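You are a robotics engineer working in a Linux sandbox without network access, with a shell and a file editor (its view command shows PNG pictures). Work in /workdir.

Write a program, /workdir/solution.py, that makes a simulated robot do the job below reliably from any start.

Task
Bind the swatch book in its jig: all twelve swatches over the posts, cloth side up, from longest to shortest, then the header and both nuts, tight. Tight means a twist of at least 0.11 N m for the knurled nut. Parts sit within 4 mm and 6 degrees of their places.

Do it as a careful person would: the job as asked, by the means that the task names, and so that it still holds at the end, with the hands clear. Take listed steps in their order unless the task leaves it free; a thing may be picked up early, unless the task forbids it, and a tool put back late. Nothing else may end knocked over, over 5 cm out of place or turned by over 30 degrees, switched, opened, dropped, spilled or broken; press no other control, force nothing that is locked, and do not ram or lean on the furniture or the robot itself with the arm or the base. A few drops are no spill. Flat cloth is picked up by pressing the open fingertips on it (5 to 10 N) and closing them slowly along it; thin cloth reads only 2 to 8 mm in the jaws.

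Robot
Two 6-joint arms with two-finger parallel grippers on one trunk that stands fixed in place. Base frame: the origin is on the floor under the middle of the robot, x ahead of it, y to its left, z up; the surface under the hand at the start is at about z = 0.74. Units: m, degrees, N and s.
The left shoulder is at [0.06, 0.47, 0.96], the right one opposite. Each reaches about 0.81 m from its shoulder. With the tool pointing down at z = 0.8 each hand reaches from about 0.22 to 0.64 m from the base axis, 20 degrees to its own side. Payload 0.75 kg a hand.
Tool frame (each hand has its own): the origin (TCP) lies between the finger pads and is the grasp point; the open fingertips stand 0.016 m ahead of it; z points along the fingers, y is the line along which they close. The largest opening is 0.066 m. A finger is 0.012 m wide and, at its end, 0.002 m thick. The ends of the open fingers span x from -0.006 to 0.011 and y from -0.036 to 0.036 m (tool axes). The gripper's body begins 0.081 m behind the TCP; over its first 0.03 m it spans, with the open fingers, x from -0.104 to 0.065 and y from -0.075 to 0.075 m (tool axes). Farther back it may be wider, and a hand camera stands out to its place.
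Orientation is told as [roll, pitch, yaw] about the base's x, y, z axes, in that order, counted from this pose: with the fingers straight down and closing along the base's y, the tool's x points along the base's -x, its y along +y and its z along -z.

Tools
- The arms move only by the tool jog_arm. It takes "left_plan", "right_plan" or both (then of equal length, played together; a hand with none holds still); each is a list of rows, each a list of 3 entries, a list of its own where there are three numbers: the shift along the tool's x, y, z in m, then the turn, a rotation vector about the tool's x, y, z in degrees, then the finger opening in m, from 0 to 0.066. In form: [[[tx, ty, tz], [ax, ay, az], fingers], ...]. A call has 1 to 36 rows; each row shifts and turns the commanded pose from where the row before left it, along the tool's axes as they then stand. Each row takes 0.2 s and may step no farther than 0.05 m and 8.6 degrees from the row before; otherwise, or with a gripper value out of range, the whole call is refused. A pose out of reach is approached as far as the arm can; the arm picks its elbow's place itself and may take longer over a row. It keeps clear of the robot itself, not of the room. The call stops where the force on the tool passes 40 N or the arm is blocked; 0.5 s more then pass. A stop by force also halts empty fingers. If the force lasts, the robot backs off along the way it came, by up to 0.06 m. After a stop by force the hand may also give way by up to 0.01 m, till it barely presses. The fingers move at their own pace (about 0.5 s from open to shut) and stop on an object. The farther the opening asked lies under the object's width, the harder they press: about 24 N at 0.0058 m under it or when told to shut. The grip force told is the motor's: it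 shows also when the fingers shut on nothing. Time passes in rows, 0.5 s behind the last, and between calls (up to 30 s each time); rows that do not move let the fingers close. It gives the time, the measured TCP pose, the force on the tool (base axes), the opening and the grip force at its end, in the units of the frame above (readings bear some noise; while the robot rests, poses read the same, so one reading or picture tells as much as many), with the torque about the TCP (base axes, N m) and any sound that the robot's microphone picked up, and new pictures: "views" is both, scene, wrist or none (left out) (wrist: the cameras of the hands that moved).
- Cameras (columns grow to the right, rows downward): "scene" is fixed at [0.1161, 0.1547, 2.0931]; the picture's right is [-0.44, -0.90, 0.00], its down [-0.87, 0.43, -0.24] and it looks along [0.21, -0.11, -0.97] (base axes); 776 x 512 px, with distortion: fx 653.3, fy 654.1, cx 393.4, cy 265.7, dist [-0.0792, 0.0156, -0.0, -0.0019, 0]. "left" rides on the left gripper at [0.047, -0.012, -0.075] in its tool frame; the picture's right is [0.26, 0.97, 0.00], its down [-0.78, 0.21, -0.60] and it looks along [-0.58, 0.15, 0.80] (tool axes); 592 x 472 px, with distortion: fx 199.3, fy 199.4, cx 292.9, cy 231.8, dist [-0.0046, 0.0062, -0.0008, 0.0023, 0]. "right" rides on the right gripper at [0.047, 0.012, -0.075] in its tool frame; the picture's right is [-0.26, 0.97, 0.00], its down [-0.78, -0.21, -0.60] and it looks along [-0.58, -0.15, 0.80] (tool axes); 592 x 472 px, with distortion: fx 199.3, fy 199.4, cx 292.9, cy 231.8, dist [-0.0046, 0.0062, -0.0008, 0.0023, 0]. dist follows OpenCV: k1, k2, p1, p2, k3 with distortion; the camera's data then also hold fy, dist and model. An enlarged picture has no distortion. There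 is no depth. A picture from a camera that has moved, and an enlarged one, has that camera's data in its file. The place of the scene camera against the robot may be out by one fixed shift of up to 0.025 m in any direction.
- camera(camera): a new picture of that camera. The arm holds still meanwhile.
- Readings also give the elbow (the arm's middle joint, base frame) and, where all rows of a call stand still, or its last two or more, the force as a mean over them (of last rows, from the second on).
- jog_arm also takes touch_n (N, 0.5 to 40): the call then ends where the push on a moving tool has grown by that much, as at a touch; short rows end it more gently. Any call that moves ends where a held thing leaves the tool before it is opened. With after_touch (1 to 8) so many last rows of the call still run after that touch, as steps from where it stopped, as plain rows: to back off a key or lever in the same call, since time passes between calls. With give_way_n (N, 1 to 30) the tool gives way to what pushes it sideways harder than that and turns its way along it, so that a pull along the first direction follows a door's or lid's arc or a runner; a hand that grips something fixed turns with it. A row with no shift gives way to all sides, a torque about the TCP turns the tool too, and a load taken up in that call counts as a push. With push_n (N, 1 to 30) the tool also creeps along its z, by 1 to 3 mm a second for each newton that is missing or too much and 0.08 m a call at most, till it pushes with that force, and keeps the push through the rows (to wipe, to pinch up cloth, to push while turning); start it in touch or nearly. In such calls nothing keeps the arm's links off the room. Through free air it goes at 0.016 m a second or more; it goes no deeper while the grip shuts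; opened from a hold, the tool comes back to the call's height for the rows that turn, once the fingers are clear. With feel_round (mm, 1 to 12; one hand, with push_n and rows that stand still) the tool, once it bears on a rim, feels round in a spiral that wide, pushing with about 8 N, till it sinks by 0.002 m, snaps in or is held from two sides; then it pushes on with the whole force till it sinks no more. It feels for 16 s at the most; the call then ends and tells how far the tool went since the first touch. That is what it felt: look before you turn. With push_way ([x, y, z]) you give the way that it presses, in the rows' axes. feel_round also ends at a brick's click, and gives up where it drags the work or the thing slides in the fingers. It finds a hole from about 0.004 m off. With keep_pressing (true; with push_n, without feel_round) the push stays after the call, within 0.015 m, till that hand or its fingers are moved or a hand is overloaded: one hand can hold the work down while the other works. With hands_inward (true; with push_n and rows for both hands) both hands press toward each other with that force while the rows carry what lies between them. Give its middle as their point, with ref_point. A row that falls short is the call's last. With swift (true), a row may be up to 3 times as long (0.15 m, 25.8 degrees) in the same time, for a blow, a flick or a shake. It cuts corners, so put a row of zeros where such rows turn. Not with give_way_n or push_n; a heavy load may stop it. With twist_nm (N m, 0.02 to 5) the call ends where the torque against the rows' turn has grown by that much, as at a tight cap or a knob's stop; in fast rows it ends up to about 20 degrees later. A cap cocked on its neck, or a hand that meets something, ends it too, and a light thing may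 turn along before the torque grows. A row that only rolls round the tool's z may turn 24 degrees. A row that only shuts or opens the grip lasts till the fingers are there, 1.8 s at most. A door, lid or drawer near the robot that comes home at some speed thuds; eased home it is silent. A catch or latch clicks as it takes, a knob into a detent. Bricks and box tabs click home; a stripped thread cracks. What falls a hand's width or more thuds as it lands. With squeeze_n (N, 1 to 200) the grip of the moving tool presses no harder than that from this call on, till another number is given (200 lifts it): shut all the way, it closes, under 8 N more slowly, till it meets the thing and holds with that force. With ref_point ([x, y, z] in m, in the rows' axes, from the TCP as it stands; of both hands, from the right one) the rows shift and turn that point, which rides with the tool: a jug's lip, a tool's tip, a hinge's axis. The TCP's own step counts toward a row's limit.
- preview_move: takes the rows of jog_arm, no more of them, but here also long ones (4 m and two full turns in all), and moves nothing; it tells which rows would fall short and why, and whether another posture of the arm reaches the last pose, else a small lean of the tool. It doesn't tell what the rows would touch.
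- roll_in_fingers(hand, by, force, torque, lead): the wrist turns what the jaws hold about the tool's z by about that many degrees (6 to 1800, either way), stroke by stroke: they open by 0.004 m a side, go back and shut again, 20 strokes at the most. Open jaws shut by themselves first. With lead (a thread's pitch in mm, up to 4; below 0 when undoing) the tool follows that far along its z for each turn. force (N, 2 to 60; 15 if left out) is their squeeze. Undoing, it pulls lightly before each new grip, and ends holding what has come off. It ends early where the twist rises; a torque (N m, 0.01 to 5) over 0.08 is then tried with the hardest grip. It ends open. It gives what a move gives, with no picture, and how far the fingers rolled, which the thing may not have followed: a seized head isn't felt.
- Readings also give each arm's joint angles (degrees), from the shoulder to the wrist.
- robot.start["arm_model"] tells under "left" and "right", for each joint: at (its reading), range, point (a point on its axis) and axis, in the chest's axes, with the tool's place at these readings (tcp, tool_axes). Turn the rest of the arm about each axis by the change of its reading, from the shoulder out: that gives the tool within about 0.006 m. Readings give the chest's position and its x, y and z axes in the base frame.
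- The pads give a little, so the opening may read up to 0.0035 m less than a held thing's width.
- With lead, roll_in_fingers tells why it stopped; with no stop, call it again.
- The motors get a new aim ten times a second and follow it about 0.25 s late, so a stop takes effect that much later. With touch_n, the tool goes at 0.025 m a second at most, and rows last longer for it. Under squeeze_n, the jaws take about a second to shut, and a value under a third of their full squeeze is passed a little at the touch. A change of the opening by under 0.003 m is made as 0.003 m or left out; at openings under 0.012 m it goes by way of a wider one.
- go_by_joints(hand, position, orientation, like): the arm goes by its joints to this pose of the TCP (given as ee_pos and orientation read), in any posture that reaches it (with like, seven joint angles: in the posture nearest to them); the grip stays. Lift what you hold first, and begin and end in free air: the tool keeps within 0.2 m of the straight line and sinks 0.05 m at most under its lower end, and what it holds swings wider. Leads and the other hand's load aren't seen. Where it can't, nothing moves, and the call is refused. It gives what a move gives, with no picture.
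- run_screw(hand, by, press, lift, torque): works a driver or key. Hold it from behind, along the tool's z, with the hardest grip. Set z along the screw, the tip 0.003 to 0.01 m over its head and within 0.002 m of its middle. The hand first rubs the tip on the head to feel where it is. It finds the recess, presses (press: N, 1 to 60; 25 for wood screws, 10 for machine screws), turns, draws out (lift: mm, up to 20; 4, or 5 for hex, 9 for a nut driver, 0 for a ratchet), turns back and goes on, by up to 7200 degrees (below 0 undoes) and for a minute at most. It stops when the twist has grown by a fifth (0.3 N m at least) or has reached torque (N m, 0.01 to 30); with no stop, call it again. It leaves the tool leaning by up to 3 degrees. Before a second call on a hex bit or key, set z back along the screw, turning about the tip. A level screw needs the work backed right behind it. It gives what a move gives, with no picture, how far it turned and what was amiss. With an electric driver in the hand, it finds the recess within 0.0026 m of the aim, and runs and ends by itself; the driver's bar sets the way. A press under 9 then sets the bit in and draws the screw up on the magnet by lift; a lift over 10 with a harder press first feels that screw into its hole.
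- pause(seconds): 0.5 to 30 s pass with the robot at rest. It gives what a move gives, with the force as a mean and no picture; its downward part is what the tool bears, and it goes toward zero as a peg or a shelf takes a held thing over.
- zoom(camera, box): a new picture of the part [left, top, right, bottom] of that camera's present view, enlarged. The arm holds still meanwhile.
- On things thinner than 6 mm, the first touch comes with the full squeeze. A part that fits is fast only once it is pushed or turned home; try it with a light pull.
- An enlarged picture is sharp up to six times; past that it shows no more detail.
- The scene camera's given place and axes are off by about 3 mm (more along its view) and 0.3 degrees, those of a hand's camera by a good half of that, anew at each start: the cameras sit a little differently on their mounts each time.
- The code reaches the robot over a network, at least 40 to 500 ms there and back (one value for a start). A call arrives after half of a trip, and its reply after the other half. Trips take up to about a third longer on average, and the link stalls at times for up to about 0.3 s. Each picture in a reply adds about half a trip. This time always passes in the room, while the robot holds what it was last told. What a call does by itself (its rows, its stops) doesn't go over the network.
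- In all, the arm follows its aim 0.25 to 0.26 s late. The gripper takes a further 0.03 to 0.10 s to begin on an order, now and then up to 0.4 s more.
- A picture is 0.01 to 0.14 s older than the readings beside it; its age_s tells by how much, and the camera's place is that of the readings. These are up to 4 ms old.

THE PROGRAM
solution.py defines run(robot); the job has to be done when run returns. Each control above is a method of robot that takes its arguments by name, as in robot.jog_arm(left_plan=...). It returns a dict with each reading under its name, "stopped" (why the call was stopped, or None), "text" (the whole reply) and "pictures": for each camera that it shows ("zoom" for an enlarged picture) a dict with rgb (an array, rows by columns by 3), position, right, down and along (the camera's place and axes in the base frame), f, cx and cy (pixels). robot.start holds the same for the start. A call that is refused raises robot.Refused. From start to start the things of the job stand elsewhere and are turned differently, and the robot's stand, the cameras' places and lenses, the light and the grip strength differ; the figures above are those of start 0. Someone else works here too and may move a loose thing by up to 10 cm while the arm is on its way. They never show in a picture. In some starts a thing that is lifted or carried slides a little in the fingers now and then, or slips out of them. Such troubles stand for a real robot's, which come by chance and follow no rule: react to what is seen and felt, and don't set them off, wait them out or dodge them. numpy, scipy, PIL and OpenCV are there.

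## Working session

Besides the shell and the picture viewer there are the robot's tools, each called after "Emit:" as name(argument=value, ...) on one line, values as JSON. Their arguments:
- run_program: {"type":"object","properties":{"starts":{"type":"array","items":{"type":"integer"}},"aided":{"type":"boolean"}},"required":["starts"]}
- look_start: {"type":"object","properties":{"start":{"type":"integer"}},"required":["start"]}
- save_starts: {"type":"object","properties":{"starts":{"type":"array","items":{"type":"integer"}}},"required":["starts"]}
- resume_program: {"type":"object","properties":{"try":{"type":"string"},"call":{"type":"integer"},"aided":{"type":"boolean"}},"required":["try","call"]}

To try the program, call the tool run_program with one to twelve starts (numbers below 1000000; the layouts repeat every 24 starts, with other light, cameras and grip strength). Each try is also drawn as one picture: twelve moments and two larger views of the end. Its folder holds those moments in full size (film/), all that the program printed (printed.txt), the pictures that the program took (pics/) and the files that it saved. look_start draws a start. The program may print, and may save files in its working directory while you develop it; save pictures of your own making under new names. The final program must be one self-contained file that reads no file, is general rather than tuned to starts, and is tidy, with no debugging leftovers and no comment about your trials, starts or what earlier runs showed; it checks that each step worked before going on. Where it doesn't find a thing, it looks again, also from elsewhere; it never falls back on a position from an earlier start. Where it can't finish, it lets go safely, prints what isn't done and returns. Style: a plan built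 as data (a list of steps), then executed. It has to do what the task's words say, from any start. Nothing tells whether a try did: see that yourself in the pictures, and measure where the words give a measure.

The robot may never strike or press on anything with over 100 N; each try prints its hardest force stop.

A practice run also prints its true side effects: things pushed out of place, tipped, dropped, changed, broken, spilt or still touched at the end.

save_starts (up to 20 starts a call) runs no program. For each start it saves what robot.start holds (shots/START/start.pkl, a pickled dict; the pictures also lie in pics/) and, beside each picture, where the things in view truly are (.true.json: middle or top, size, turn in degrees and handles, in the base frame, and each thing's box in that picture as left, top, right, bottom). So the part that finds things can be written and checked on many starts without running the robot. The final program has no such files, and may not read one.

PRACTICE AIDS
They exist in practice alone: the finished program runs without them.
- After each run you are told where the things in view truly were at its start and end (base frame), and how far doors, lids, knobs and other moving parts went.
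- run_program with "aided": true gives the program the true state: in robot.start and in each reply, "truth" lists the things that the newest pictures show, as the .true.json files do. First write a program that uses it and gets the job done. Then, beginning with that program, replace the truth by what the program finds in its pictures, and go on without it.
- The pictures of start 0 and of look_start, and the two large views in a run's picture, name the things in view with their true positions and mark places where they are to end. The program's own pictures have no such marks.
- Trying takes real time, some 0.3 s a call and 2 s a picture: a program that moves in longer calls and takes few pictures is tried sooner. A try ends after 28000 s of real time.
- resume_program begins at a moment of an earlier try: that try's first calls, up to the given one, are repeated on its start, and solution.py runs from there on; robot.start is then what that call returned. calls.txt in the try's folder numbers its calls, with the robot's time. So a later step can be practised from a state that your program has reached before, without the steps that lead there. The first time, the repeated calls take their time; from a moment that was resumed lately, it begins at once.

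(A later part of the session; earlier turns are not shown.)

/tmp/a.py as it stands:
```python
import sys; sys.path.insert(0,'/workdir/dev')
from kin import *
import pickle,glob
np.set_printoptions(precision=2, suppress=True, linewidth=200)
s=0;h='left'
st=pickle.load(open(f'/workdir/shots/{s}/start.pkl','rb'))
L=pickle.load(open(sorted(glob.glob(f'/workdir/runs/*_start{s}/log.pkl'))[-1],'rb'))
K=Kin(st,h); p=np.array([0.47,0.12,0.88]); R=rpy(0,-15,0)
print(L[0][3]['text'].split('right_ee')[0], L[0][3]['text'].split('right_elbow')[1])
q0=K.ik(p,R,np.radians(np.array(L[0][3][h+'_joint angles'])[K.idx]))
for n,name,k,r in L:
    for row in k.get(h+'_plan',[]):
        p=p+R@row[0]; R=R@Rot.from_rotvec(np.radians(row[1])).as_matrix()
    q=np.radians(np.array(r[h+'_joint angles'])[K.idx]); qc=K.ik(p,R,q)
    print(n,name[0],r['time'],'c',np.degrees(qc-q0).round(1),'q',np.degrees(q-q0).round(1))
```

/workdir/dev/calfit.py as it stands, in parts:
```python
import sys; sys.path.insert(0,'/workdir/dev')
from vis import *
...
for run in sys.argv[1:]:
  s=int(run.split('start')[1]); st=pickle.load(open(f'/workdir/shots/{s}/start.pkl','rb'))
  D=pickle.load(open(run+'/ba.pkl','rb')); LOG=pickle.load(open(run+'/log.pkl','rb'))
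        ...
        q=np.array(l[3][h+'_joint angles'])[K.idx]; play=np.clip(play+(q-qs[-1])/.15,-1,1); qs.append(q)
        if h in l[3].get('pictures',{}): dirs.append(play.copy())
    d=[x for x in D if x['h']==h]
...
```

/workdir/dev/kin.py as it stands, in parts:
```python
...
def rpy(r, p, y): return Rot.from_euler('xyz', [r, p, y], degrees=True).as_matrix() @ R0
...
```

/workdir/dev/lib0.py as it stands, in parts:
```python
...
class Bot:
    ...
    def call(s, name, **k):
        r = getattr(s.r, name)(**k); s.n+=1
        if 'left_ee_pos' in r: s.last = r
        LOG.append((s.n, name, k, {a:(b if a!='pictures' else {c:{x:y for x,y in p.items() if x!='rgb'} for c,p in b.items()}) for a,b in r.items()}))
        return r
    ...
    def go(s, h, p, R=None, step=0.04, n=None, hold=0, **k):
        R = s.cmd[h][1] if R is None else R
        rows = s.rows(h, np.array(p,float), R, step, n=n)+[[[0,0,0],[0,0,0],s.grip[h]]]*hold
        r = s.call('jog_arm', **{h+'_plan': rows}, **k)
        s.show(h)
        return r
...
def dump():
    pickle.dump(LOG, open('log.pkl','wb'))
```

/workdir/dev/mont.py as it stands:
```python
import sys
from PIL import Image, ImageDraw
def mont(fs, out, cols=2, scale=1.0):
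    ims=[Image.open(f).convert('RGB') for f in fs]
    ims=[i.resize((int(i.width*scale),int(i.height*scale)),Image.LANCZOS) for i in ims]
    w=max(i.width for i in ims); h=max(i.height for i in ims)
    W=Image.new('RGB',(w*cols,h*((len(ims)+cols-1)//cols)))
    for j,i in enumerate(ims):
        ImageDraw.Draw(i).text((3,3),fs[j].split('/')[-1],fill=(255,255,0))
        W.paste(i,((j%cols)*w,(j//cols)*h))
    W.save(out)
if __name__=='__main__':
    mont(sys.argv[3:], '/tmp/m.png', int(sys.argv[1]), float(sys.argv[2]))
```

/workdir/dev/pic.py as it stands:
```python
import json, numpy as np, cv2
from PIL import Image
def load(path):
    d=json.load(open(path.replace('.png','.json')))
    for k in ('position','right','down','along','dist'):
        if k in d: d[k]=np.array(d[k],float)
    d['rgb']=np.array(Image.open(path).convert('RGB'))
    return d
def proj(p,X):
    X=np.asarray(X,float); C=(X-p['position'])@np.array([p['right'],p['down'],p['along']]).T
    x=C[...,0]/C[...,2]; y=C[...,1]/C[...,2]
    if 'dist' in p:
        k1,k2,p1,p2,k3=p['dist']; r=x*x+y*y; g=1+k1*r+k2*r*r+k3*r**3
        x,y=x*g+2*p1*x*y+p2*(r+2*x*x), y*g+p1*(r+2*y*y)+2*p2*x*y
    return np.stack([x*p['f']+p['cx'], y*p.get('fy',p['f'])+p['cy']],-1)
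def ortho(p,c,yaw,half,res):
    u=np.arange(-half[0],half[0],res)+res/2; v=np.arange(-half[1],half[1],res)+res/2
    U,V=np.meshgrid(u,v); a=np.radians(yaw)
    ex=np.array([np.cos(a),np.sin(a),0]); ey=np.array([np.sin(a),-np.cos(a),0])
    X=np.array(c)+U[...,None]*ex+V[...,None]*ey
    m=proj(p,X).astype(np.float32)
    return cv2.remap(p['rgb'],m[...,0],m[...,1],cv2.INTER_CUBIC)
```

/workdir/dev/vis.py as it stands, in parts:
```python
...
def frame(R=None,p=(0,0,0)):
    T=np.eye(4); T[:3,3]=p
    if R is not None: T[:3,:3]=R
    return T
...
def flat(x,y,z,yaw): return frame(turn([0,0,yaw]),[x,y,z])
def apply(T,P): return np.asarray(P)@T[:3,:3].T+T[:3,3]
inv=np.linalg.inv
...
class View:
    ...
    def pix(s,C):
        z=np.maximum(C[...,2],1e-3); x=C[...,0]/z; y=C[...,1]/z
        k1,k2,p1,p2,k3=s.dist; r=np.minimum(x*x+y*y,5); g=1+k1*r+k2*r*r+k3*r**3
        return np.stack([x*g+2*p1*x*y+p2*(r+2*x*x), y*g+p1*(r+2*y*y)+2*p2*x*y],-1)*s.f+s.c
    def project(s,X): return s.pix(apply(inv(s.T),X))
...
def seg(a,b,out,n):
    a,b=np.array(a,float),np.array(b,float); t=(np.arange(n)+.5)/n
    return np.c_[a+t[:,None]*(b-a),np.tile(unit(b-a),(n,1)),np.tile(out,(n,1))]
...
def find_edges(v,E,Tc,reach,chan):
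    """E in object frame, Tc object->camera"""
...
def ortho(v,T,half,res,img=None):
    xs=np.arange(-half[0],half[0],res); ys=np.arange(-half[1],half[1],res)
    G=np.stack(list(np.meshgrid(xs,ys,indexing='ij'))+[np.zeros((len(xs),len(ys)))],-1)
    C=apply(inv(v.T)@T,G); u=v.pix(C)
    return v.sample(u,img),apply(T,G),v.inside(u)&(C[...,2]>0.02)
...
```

```bash
cd /workdir; python3 /tmp/a.py | sed 's/-0\. / 0  /g; s/ 0\. / 0  /g'
```

```text
time: 1.6
left_ee_pos: [0.4687, 0.121, 0.877]
left_orientation: [0.1, -14.3, 0.6]
left_force: [1.7, -2.2, 3.1]
left_ft_torque: [0.11, 0.19, 0.11]
left_gripper_width: 0.0659
left_finger_force: 0.0
left_joint angles: [44.2, 34.7, 0.0, 75.3, -11.6, 60.5, 49.6]
left_elbow: [0.2168, 0.3172, 1.1729]
 : [0.14, -0.4211, 1.251]
chest position: [0.0, -0.0, 0.9602]
chest axes: [[1.0, 0.0, 0.0], [0.0, 1.0, 0.0], [0.0, 0.0, 1.0]]
1 g 1.6 c [0. 0  0. 0  0. 0.] q [-0.1  0.3 -0.1  0.4  0.5  0.2]
2 j 2.8 c [ 1.  0   0   0   0   0.] q [ 0.9  0.5  0.3  0.3 -0.1 -0.1]
3 p 4.6 c [ 1.  0   0   0   0   0.] q [ 0.9  0.5  0.3  0.3 -0.1 -0.1]
4 j 5.8 c [ 0.5  0    0    0    0    0  ] q [ 0.7  0.5  0.4  0.1 -0.1 -0.1]
5 p 7.5 c [ 0.5  0    0    0    0    0  ] q [ 0.7  0.5  0.4  0.1 -0.2 -0.2]
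6 j 8.7 c [ 0   0   0   0   0   0.] q [ 0.2  0.5  0.4  0   -0.2  0  ]
7 p 10.5 c [ 0   0   0   0   0   0.] q [ 0.2  0.5  0.4  0   -0.2  0  ]
8 j 11.7 c [-0.5  0    0    0    0    0  ] q [-0.4  0.5  0.5  0.2 -0.2 -0.2]
9 p 13.5 c [-0.5  0    0    0    0    0  ] q [-0.4  0.5  0.5  0.2 -0.2 -0.2]
10 j 14.7 c [-1.  0   0   0   0   0.] q [-0.8  0.5  0.5  0   -0.2  0  ]
11 p 16.5 c [-1.  0   0   0   0   0.] q [-0.8  0.5  0.5  0   -0.1  0  ]
12 j 17.6 c [-0.5  0    0    0    0    0  ] q [-0.6  0.6  0.4  0    0    0.2]
13 p 19.4 c [-0.5  0    0    0    0    0  ] q [-0.6  0.6  0.4  0.2  0   -0.1]
14 j 20.6 c [ 0   0   0   0   0   0.] q [ 0    0.6  0.4  0.1  0.1  0  ]
15 p 22.4 c [ 0   0   0   0   0   0.] q [ 0    0.6  0.4  0.1  0.1  0  ]
16 j 24.8 c [ 1.  0   0   0   0   0.] q [ 0.7  0.7  0.3  0.2  0.3 -0.1]
17 p 26.6 c [ 1.  0   0   0   0   0.] q [ 0.7  0.7  0.2  0.2  0.3 -0.1]
18 j 29.0 c [ 0.5  0    0    0    0    0  ] q [ 0.6  0.7  0.2  0.3  0.2 -0.3]
19 p 30.8 c [ 0.5  0    0    0    0    0  ] q [ 0.6  0.7  0.2  0.2  0.1 -0.2]
20 j 33.1 c [ 0   0   0   0   0   0.] q [ 0.2  0.7  0.2  0.1  0.3 -0.1]
21 p 34.9 c [ 0   0   0   0   0   0.] q [ 0.2  0.7  0.1  0.1  0.3 -0.1]
22 j 37.4 c [-0.5  0    0    0    0    0  ] q [-0.4  0.8 -0.1  0.3  0.5 -0.4]
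23 p 39.1 c [-0.5  0    0    0    0    0  ] q [-0.4  0.8 -0.1  0.3  0.5 -0.4]
24 j 41.5 c [-1.  0   0   0   0   0.] q [-0.7  1.  -0.4  0.2  0.7 -0.2]
25 p 43.3 c [-1.  0   0   0   0   0.] q [-0.7  1.  -0.5  0.2  0.8 -0.2]
26 j 45.7 c [-0.5  0    0    0    0    0  ] q [-0.6  1.1 -0.5  0.2  0.8  0  ]
27 p 47.5 c [-0.5  0    0    0    0    0  ] q [-0.6  1.1 -0.6  0.2  0.8  0  ]
28 j 49.9 c [ 0   0   0   0   0   0.] q [-0.1  1.1 -0.5  0    0.4  0  ]
29 p 51.6 c [ 0   0   0   0   0   0.] q [-0.1  1.1 -0.5  0    0.3  0  ]
30 j 52.8 c [ 0   2.  0   0   0   0.] q [-0.1  2.6 -0.1  0.1  0.2  0.1]
31 j 54.0 c [ 0   1.  0   0   0   0.] q [-0.1  2.6 -0.1  0.1  0.3  0.1]
32 j 55.2 c [ 0   0   0   0   0   0.] q [-0.1  2.4 -0.1  0.1  0.5 -0.1]
33 j 56.4 c [ 0  -1.  0   0   0   0.] q [-0.1  1.4 -0.1  0.1  0.4 -0.1]
34 j 57.6 c [ 0  -2.  0   0   0   0.] q [-0.1  0.5 -0.1  0.1  0.5  0  ]
35 j 58.8 c [ 0  -1.  0   0   0   0.] q [-0.1  0.5 -0.1  0.1  0.2  0.1]
36 j 60.0 c [ 0   0   0   0   0   0.] q [-0.1  0.6  0    0    0.1  0  ]
37 j 62.3 c [ 0   2.  0   0   0   0.] q [-0.1  2.5  0    0    0.4  0.1]
38 j 64.7 c [ 0   1.  0   0   0   0.] q [ 0    2.5 -0.1  0.1  0.2 -0.2]
39 j 67.1 c [ 0   0   0   0   0   0.] q [ 0    2.5 -0.1  0    0.7 -0.1]
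40 j 69.5 c [ 0  -1.  0   0   0   0.] q [ 0    1.5 -0.1  0    0.5 -0.1]
41 j 71.9 c [ 0  -2.  0   0   0   0.] q [ 0    0.4 -0.1 -0.2  0.6  0  ]
42 j 74.3 c [ 0  -1.  0   0   0   0.] q [ 0    0.4 -0.1 -0.2  0.3  0.1]
43 j 76.7 c [ 0   0   0   0   0   0.] q [ 0    0.5 -0.1 -0.1  0.3  0.1]
44 j 77.9 c [ 0   0   2.  0   0   0.] q [ 0    0.8  1.   0    0.5  0.1]
45 j 79.1 c [ 0   0   1.  0   0   0.] q [ 0    0.8  1.1  0.1  0.3 -0.3]
46 j 80.3 c [ 0   0   0   0   0   0.] q [ 0    0.8  0.2  0.1  0.5 -0.3]
47 j 81.5 c [ 0   0  -1.  0   0   0.] q [ 0    0.8 -0.9  0.1  0.5 -0.3]
48 j 82.6 c [ 0   0  -2.  0   0   0.] q [ 0    0.8 -1.8  0.1  0.5 -0.3]
49 j 83.8 c [ 0   0  -1.  0   0   0.] q [ 0    0.8 -1.7  0    0.3 -0.2]
50 j 85.0 c [ 0   0   0   0   0   0.] q [ 0    0.9 -0.4  0    0.3 -0.2]
51 j 87.4 c [ 0   0   2.  0   0   0.] q [ 0    0.9  1.3  0    0.3 -0.1]
52 j 89.8 c [ 0   0   1.  0   0  -0.] q [ 0    0.9  1.2 -0.1  0.5 -0.1]
53 j 92.2 c [ 0   0   0   0   0   0.] q [ 0    0.9  0.1 -0.1  0.8 -0.1]
54 j 94.6 c [ 0   0  -1.  0   0   0.] q [ 0    0.9 -0.7 -0.1  0.4 -0.2]
55 j 97.0 c [ 0   0  -2.  0   0   0.] q [ 0.1  0.9 -1.9 -0.1  0.7 -0.1]
56 j 99.4 c [ 0   0  -1.  0   0   0.] q [ 0.1  0.9 -1.1 -0.3  0.2  0  ]
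57 j 101.8 c [ 0   0   0   0   0   0.] q [ 0.1  1.  -0.3  0.1  0.4 -0.1]
58 j 102.9 c [ 0   0   0   2.  0   0.] q [ 0.1  1.  -0.1  1.7  0.5 -0.2]
59 j 104.1 c [ 0   0   0   1.  0   0.] q [ 0.1  1.  -0.1  1.3  0.3 -0.1]
60 j 105.3 c [ 0   0   0   0   0   0.] q [ 0.1  1.  -0.1  0.4  0.4 -0.2]
61 j 106.5 c [ 0   0   0  -1.  0   0.] q [ 0.1  1.  -0.1 -1.   0.4 -0.2]
62 j 107.7 c [ 0   0   0  -2.  0   0.] q [ 0.1  1.  -0.1 -1.8  0.3 -0.2]
63 j 108.9 c [ 0   0   0  -1.  0   0.] q [ 0.1  1.   0   -1.1  0.3 -0.2]
64 j 110.1 c [ 0   0   0   0   0   0.] q [ 0.1  1.   0   -0.6  0.3  0  ]
65 j 112.5 c [ 0   0   0   2.  0   0.] q [ 0.1  1.   0    2.   0.2 -0.3]
66 j 114.9 c [ 0   0   0   1.  0   0.] q [ 0.1  1.   0    1.   0.5 -0.2]
67 j 117.3 c [ 0   0   0   0   0   0.] q [ 0.1  1.   0    0    0.5 -0.1]
68 j 119.7 c [ 0   0   0  -1.  0   0.] q [ 0.1  1.  -0.1 -0.9  0.5  0  ]
69 j 122.0 c [ 0   0   0  -2.  0   0.] q [ 0.1  1.  -0.1 -1.7  0.5 -0.1]
70 j 124.4 c [ 0   0   0  -1.  0   0.] q [ 0.1  1.  -0.2 -0.8  0.7 -0.3]
71 j 126.8 c [ 0   0   0   0   0   0.] q [ 0.1  1.  -0.2  0    0.5 -0.3]
72 j 128.0 c [ 0   0   0   0   2.  0.] q [ 0.1  1.  -0.2 -0.1  2.5  0  ]
73 j 129.3 c [ 0   0   0   0   1.  0.] q [ 0.1  1.  -0.2 -0.2  1.9  0.1]
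74 j 130.5 c [ 0   0   0   0   0   0.] q [ 0.1  1.1 -0.2 -0.1  0.3  0  ]
75 j 131.7 c [ 0   0   0   0  -1.  0.] q [ 0.1  1.1 -0.2 -0.2 -0.1  0.2]
76 j 132.8 c [ 0   0   0   0  -2.  0.] q [ 0.1  1.1 -0.2  0.1 -1.3 -0.1]
77 j 134.1 c [ 0   0   0   0  -1.  0.] q [ 0.1  1.1 -0.2 -0.2 -1.2  0.1]
78 j 135.3 c [ 0   0   0   0   0   0.] q [ 0.1  1.1 -0.1 -0.2  0.2  0.1]
79 j 137.7 c [ 0   0   0   0   2.  0.] q [ 0.1  1.1 -0.1 -0.1  2.1  0.1]
80 j 140.0 c [ 0   0   0   0   1.  0.] q [ 0.1  1.1 -0.1 -0.1  2.   0.1]
81 j 142.5 c [ 0   0   0   0   0   0.] q [ 0.1  1.1 -0.1 -0.2  0.7 -0.1]
82 j 144.8 c [ 0   0   0   0  -1.  0.] q [ 0.1  1.1 -0.1 -0.4 -0.3  0.2]
83 j 147.2 c [ 0   0   0   0  -2.  0.] q [ 0.1  1.1 -0.1 -0.1 -1.2 -0.2]
84 j 149.6 c [ 0   0   0   0  -1.  0.] q [ 0.1  1.1 -0.1 -0.2 -0.3  0.1]
85 j 152.0 c [ 0   0   0   0   0   0.] q [ 0.1  1.1  0.1 -0.3  0    0.1]
86 j 153.2 c [ 0   0   0   0   0   2.] q [ 0.1  1.1  0.1 -0.3  0.4  1.8]
87 j 154.4 c [ 0   0   0   0   0   1.] q [0.1 1.1 0.1 0   0.1 1.1]
88 j 155.6 c [ 0   0   0   0   0   0.] q [ 0.1  1.1  0.1 -0.2  0.5  0.5]
89 j 157.0 c [ 0   0   0   0   0  -1.] q [ 0.1  1.1  0.1 -0.2  0.6 -0.8]
90 j 158.2 c [ 0   0   0   0   0  -2.] q [ 0.1  1.   0.1  0    0.6 -1.9]
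91 j 159.4 c [ 0   0   0   0   0  -1.] q [ 0.1  1.   0.1  0    0.5 -1.4]
92 j 160.6 c [ 0   0   0   0   0   0.] q [ 0.1  1.   0.1  0    0.6 -0.3]
93 j 163.0 c [ 0   0   0   0   0   2.] q [0.1 1.1 0   0   0.6 1.5]
94 j 165.3 c [ 0   0   0   0   0   1.] q [0.1 1.1 0   0   0.5 1.1]
95 j 167.7 c [ 0   0   0   0   0   0.] q [ 0.1  1.1  0    0.1  0.4 -0.1]
96 j 170.1 c [ 0   0   0   0   0  -1.] q [ 0.1  1.1  0   -0.1  0.4 -0.8]
97 j 172.5 c [ 0   0   0   0   0  -2.] q [ 0.1  1.1  0.1 -0.1  0.1 -1.9]
98 j 174.9 c [ 0   0   0   0   0  -1.] q [ 0.1  1.   0.1  0.1  0.5 -1.4]
99 j 177.3 c [ 0   0   0   0   0   0.] q [ 0.1  1.   0    0.1  0.5 -0.4]
```

```bash
cd /workdir
cat > /tmp/a.py <<'EOF'
import sys; sys.path.insert(0,'/workdir/dev')
from vis import *
import pickle
from PIL import Image
ims=[]
for s in (0,4,5,8,10,14,17,18,23):
    st=pickle.load(open(f'/workdir/shots/{s}/start.pkl','rb')); v=View(st['pictures']['scene'])
    im,G,ok=ortho(v,flat(.5,.05,.74,np.pi),(.4,.55),.002); im=np.ascontiguousarray((im*ok[...,None]).astype(np.uint8))
    px=lambda x,y:(int((.6-y)/.002),int((.9-x)/.002))
    for sg in(1,-1):
        cv2.circle(im,px(.06,.47*sg),int(.595/.002),(0,255,0),1); cv2.circle(im,px(.06,.47*sg),int(.70/.002),(0,255,255),1)
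    for x in np.arange(.1,.9,.1): cv2.line(im,px(x,.6),px(x,.57),(255,255,0))
    cv2.putText(im,str(s),(20,20),0,.7,(255,255,0)); ims.append(im)
Image.fromarray(np.vstack([np.hstack(ims[i:i+3]) for i in (0,3,6)])).save('/tmp/m.png')
EOF
python3 /tmp/a.py
```

```text
(no output)
```

View /tmp/m.png

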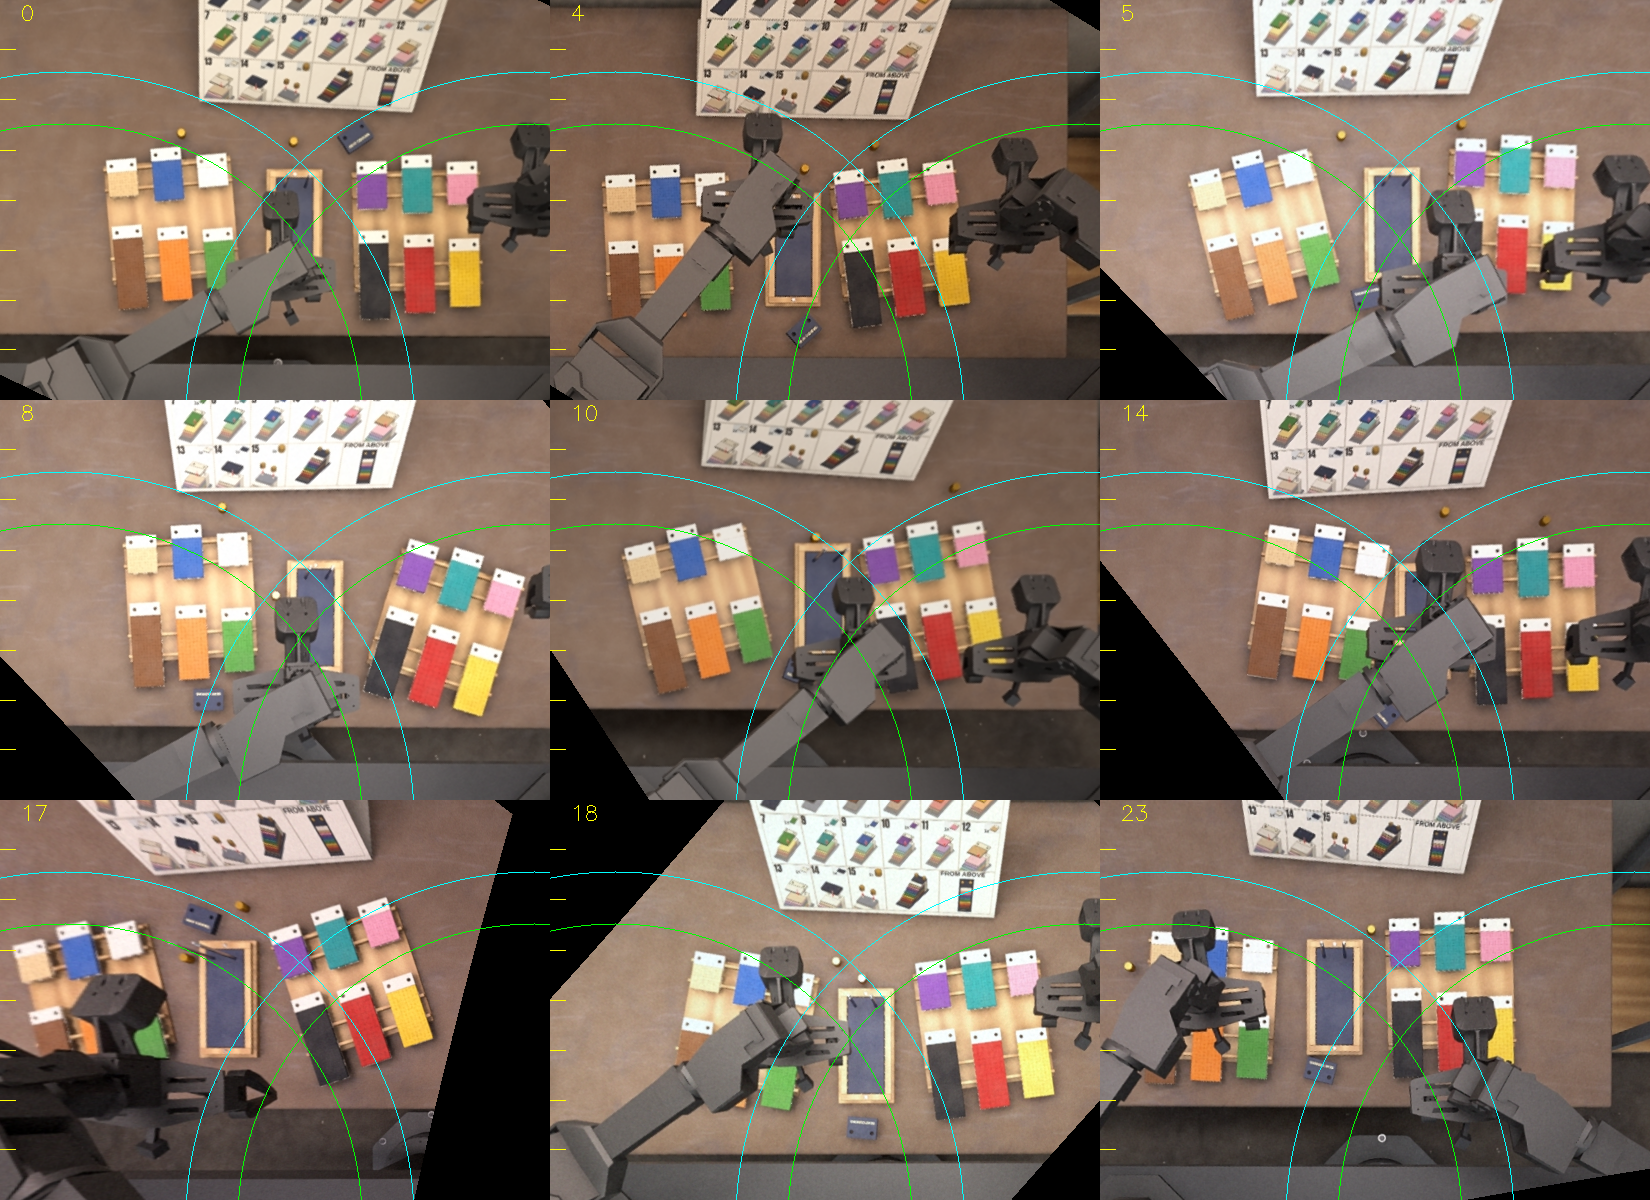

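```bash
cd /workdir
cat dev/lib0.py dev/kin.py dev/vis.py > solution.py; cat >> solution.py <<'EOF'
def run(robot):
    b = Bot(robot); b.show=lambda h:None
    def gj(h,p,o):
        r=b.call('go_by_joints',hand=h,position=p,orientation=o); b.cmd[h]=(np.array(p),rpy(*o))
    def box(cam,X,half):
        u=View(b.call('camera',camera=cam)['pictures'][cam]).project(np.array(X)); 
        b.call('zoom',camera=cam,box=[int(u[0]-half*1.25),int(u[1]-half),int(u[0]+half*1.25),int(u[1]+half)])
    try:
        gj('left',[0.33,0.25,0.95],[0,0,-90])
        gj('right',[0.33,-0.03,0.90],[0,0,0])
        b.go('left',[0.33,0.09,0.90],rpy(0,-40,-90))
        box('left',np.array(b.last['right_ee_pos'])+[0,0,0.03],90)
        box('left',np.array(b.last['right_ee_pos'])+[0,0.033,-0.005],40)
        b.go('right',[0.33,-0.03,0.90],rpy(0,0,-90))
        box('left',np.array(b.last['right_ee_pos'])+[0,0,0.03],100)
        b.grip['right']=0.016; b.go('right',[0.33,-0.03,0.90],hold=4)
        box('left',np.array(b.last['right_ee_pos'])+[0,0,0.0],50)
        b.go('left',[0.4,0.27,0.85],rpy(0,0,0))
        for w in (0.066,0.058,0.016,0):
            b.grip['left']=w; b.go('left',[0.4,0.27,0.85],hold=4)
            b.call('zoom',camera='left',box=[205,120,385,264]); print(b.last['left_gripper_width'])
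    finally:
        dump()
EOF
```

```text
(no output)
```

Emit:
run_program(starts=[0], aided=true)

```text
start 0: the program ran to its end; ended at 28 s after 22 calls; force stops 0; side effects: none; picture: runs/009_start0/film.png
truly, at the start (base frame, m): black swatch middle [0.356, -0.136, 0.756], turned -88.0 degrees; brown swatch middle [0.369, 0.341, 0.756], turned -85.0 degrees; red swatch middle [0.359, -0.224, 0.756], turned -88.0 degrees; orange swatch middle [0.376, 0.253, 0.756], turned -85.0 degrees; yellow swatch middle [0.361, -0.312, 0.756], turned -88.0 degrees; green swatch middle [0.384, 0.166, 0.756], turned -85.0 degrees; teal swatch middle [0.534, -0.218, 0.756], turned -88.0 degrees; blue swatch middle [0.551, 0.269, 0.756], turned -85.0 degrees; purple swatch middle [0.531, -0.131, 0.756], turned -88.0 degrees; pink swatch middle [0.536, -0.306, 0.756], turned -88.0 degrees; beige swatch middle [0.543, 0.357, 0.756], turned -85.0 degrees; white swatch middle [0.558, 0.181, 0.756], turned -85.0 degrees; book header middle [0.63, -0.1, 0.745], turned -56.0 degrees; knurled nut middle [0.633, 0.242, 0.748], turned -74.0 degrees; knurled nut middle [0.617, 0.023, 0.748], turned 77.0 degrees; ribbed board middle [0.446, -0.221, 0.747], turned -88.0 degrees
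truly, at the end (base frame, m): black swatch middle [0.356, -0.136, 0.756], turned -88.0 degrees; brown swatch middle [0.369, 0.341, 0.756], turned -85.0 degrees; red swatch middle [0.359, -0.224, 0.756], turned -88.0 degrees; orange swatch middle [0.376, 0.253, 0.756], turned -85.0 degrees; yellow swatch middle [0.361, -0.312, 0.756], turned -88.0 degrees; green swatch middle [0.384, 0.166, 0.756], turned -85.0 degrees; teal swatch middle [0.534, -0.218, 0.756], turned -88.0 degrees; blue swatch middle [0.551, 0.269, 0.756], turned -85.0 degrees; purple swatch middle [0.531, -0.131, 0.756], turned -88.0 degrees; pink swatch middle [0.536, -0.306, 0.756], turned -88.0 degrees; beige swatch middle [0.543, 0.357, 0.756], turned -85.0 degrees; white swatch middle [0.558, 0.181, 0.756], turned -85.0 degrees; book header middle [0.63, -0.1, 0.745], turned -56.0 degrees; knurled nut middle [0.633, 0.242, 0.748], turned -74.0 degrees; knurled nut middle [0.617, 0.023, 0.748], turned 77.0 degrees; ribbed board middle [0.464, 0.261, 0.747], turned -85.0 degrees
0.0659
0.058
0.0163
0.0
```

```bash
cd /workdir; d=$(ls -d runs/* | tail -1); cat $d/printed.txt; python3 dev/mont.py 3 0.9 $d/pics/*zoom.png $(ls $d/pics/*left.png | sed -n 4p)
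```

```text
0.0659
0.058
0.0163
0.0
```

View /tmp/m.png

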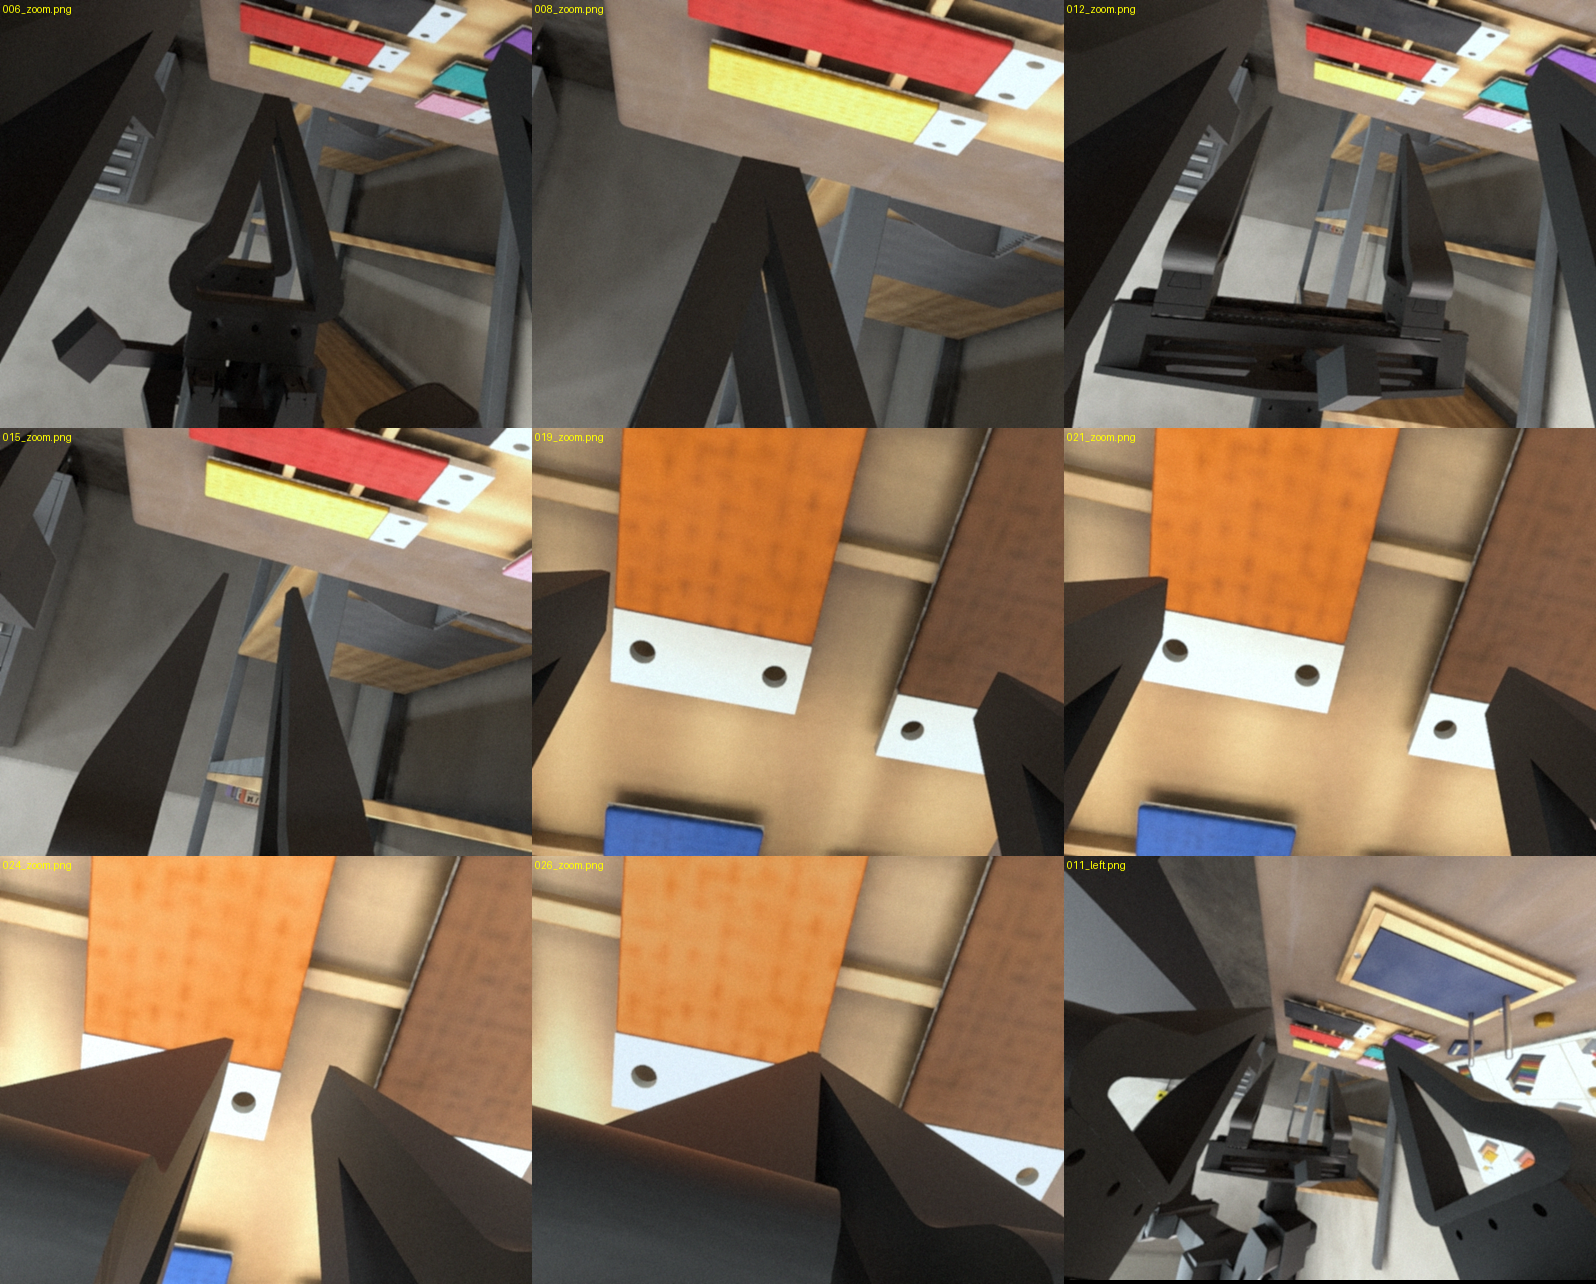

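```bash
cd /workdir; cat > /tmp/a.py <<'EOF'
import sys; sys.path.insert(0,'/workdir/dev')
from pic import load
from vis import *
from kin import rpy
import pickle
from PIL import Image
from scipy.optimize import least_squares
np.set_printoptions(precision=2, suppress=True, linewidth=200)
d='/workdir/runs/009_start0/'
L=[l for l in pickle.load(open(d+'log.pkl','rb'))]
vs=[View(load(d+f'pics/{n}_zoom.png')) for n in('019','021','024')]; ws=[.0659,.058,.0163]
r=L[-8][3]; tool=frame(rpy(*r['left_orientation']),r['left_ee_pos']); X=inv(tool)@vs[0].T
print(X[:3,3]*1000, X[:3,:3].T)
pts=np.array([(85.6,158.9),(82.2,224.4),(518.9,272.2),(491,321)])
def P(x): return np.array([[x[0],x[3]-.033,x[2]],[x[1],x[3]-.033,x[2]],[x[0],x[3]+.033,x[2]],[x[1],x[3]+.033,x[2]]])
o=least_squares(lambda x:(vs[0].pix(apply(inv(X),P(x)))-pts).ravel(),[.006,-.006,.016,0]); print(o.x*1000,o.fun)
def model(x,w):
    xa,xb,z,y,sx,sy,t,ux,uy=x; E=[]
    for s in(-1,1):
        A=np.array([xa,y+s*w/2,z]);B=np.array([xb,y+s*w/2,z]); C=A+[0,s*t,0]
        u=np.array([-sx,s*sy,-1]);v=np.array([ux,s*uy,-1])
        if w>.03 or s>0: E+= [seg(A+(B-A)*.15,A+(B-A)*.85,[0,-s,0],10),seg(B+u*.002,B+u*.02,[0,-s,0],12)]
        E+=[seg(C+v*.002,C+v*.02,[1,0,0],12)]
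    return np.vstack(E)
x=np.r_[o.x,.35,.05,.002,.35,.25]
for reach in(14,10,6,4,3,2):
    M=[find_edges(v,model(x,w),inv(X),reach,255-v.img.max(2)) for v,w in zip(vs,ws)]
    f=lambda x:np.concatenate([((v.pix(apply(inv(X),model(x,w)[:,:3]))-m)*n).sum(1)*ok for v,w,(m,n,ok,_) in zip(vs,ws,M)])
    o=least_squares(f,x,loss='cauchy',f_scale=reach/4,x_scale=[.001]*4+[.1,.1,.001,.1,.1]); x=o.x
print(x[[0,1,2,3,6]]*1000,x[[4,5,7,8]],np.median(abs(o.fun)))
ims=[]
for v,w in zip(vs,ws):
    im=v.rgb.copy()
    for u in v.pix(apply(inv(X),model(x,w)[:,:3])): cv2.circle(im,(int(u[0]+.5),int(u[1]+.5)),1,(0,255,0))
    ims.append(im[100:])
Image.fromarray(np.hstack(ims)).save('/tmp/m.png')
EOF
python3 /tmp/a.py
```

```text
[ 47.17 -13.14 -75.02] [[ 0.26  0.97 -0.  ]
 [-0.78  0.2  -0.6 ]
 [-0.58  0.16  0.8 ]]
[ 9.72 -0.04 15.31  0.74] [ 0.55  2.22 -1.19  0.06  0.1  -2.64  0.56  0.11]
[ 9.33 -0.4  15.4   0.71  2.47] [0.38 0.11 0.19 0.47] 0.1712076675930627
```

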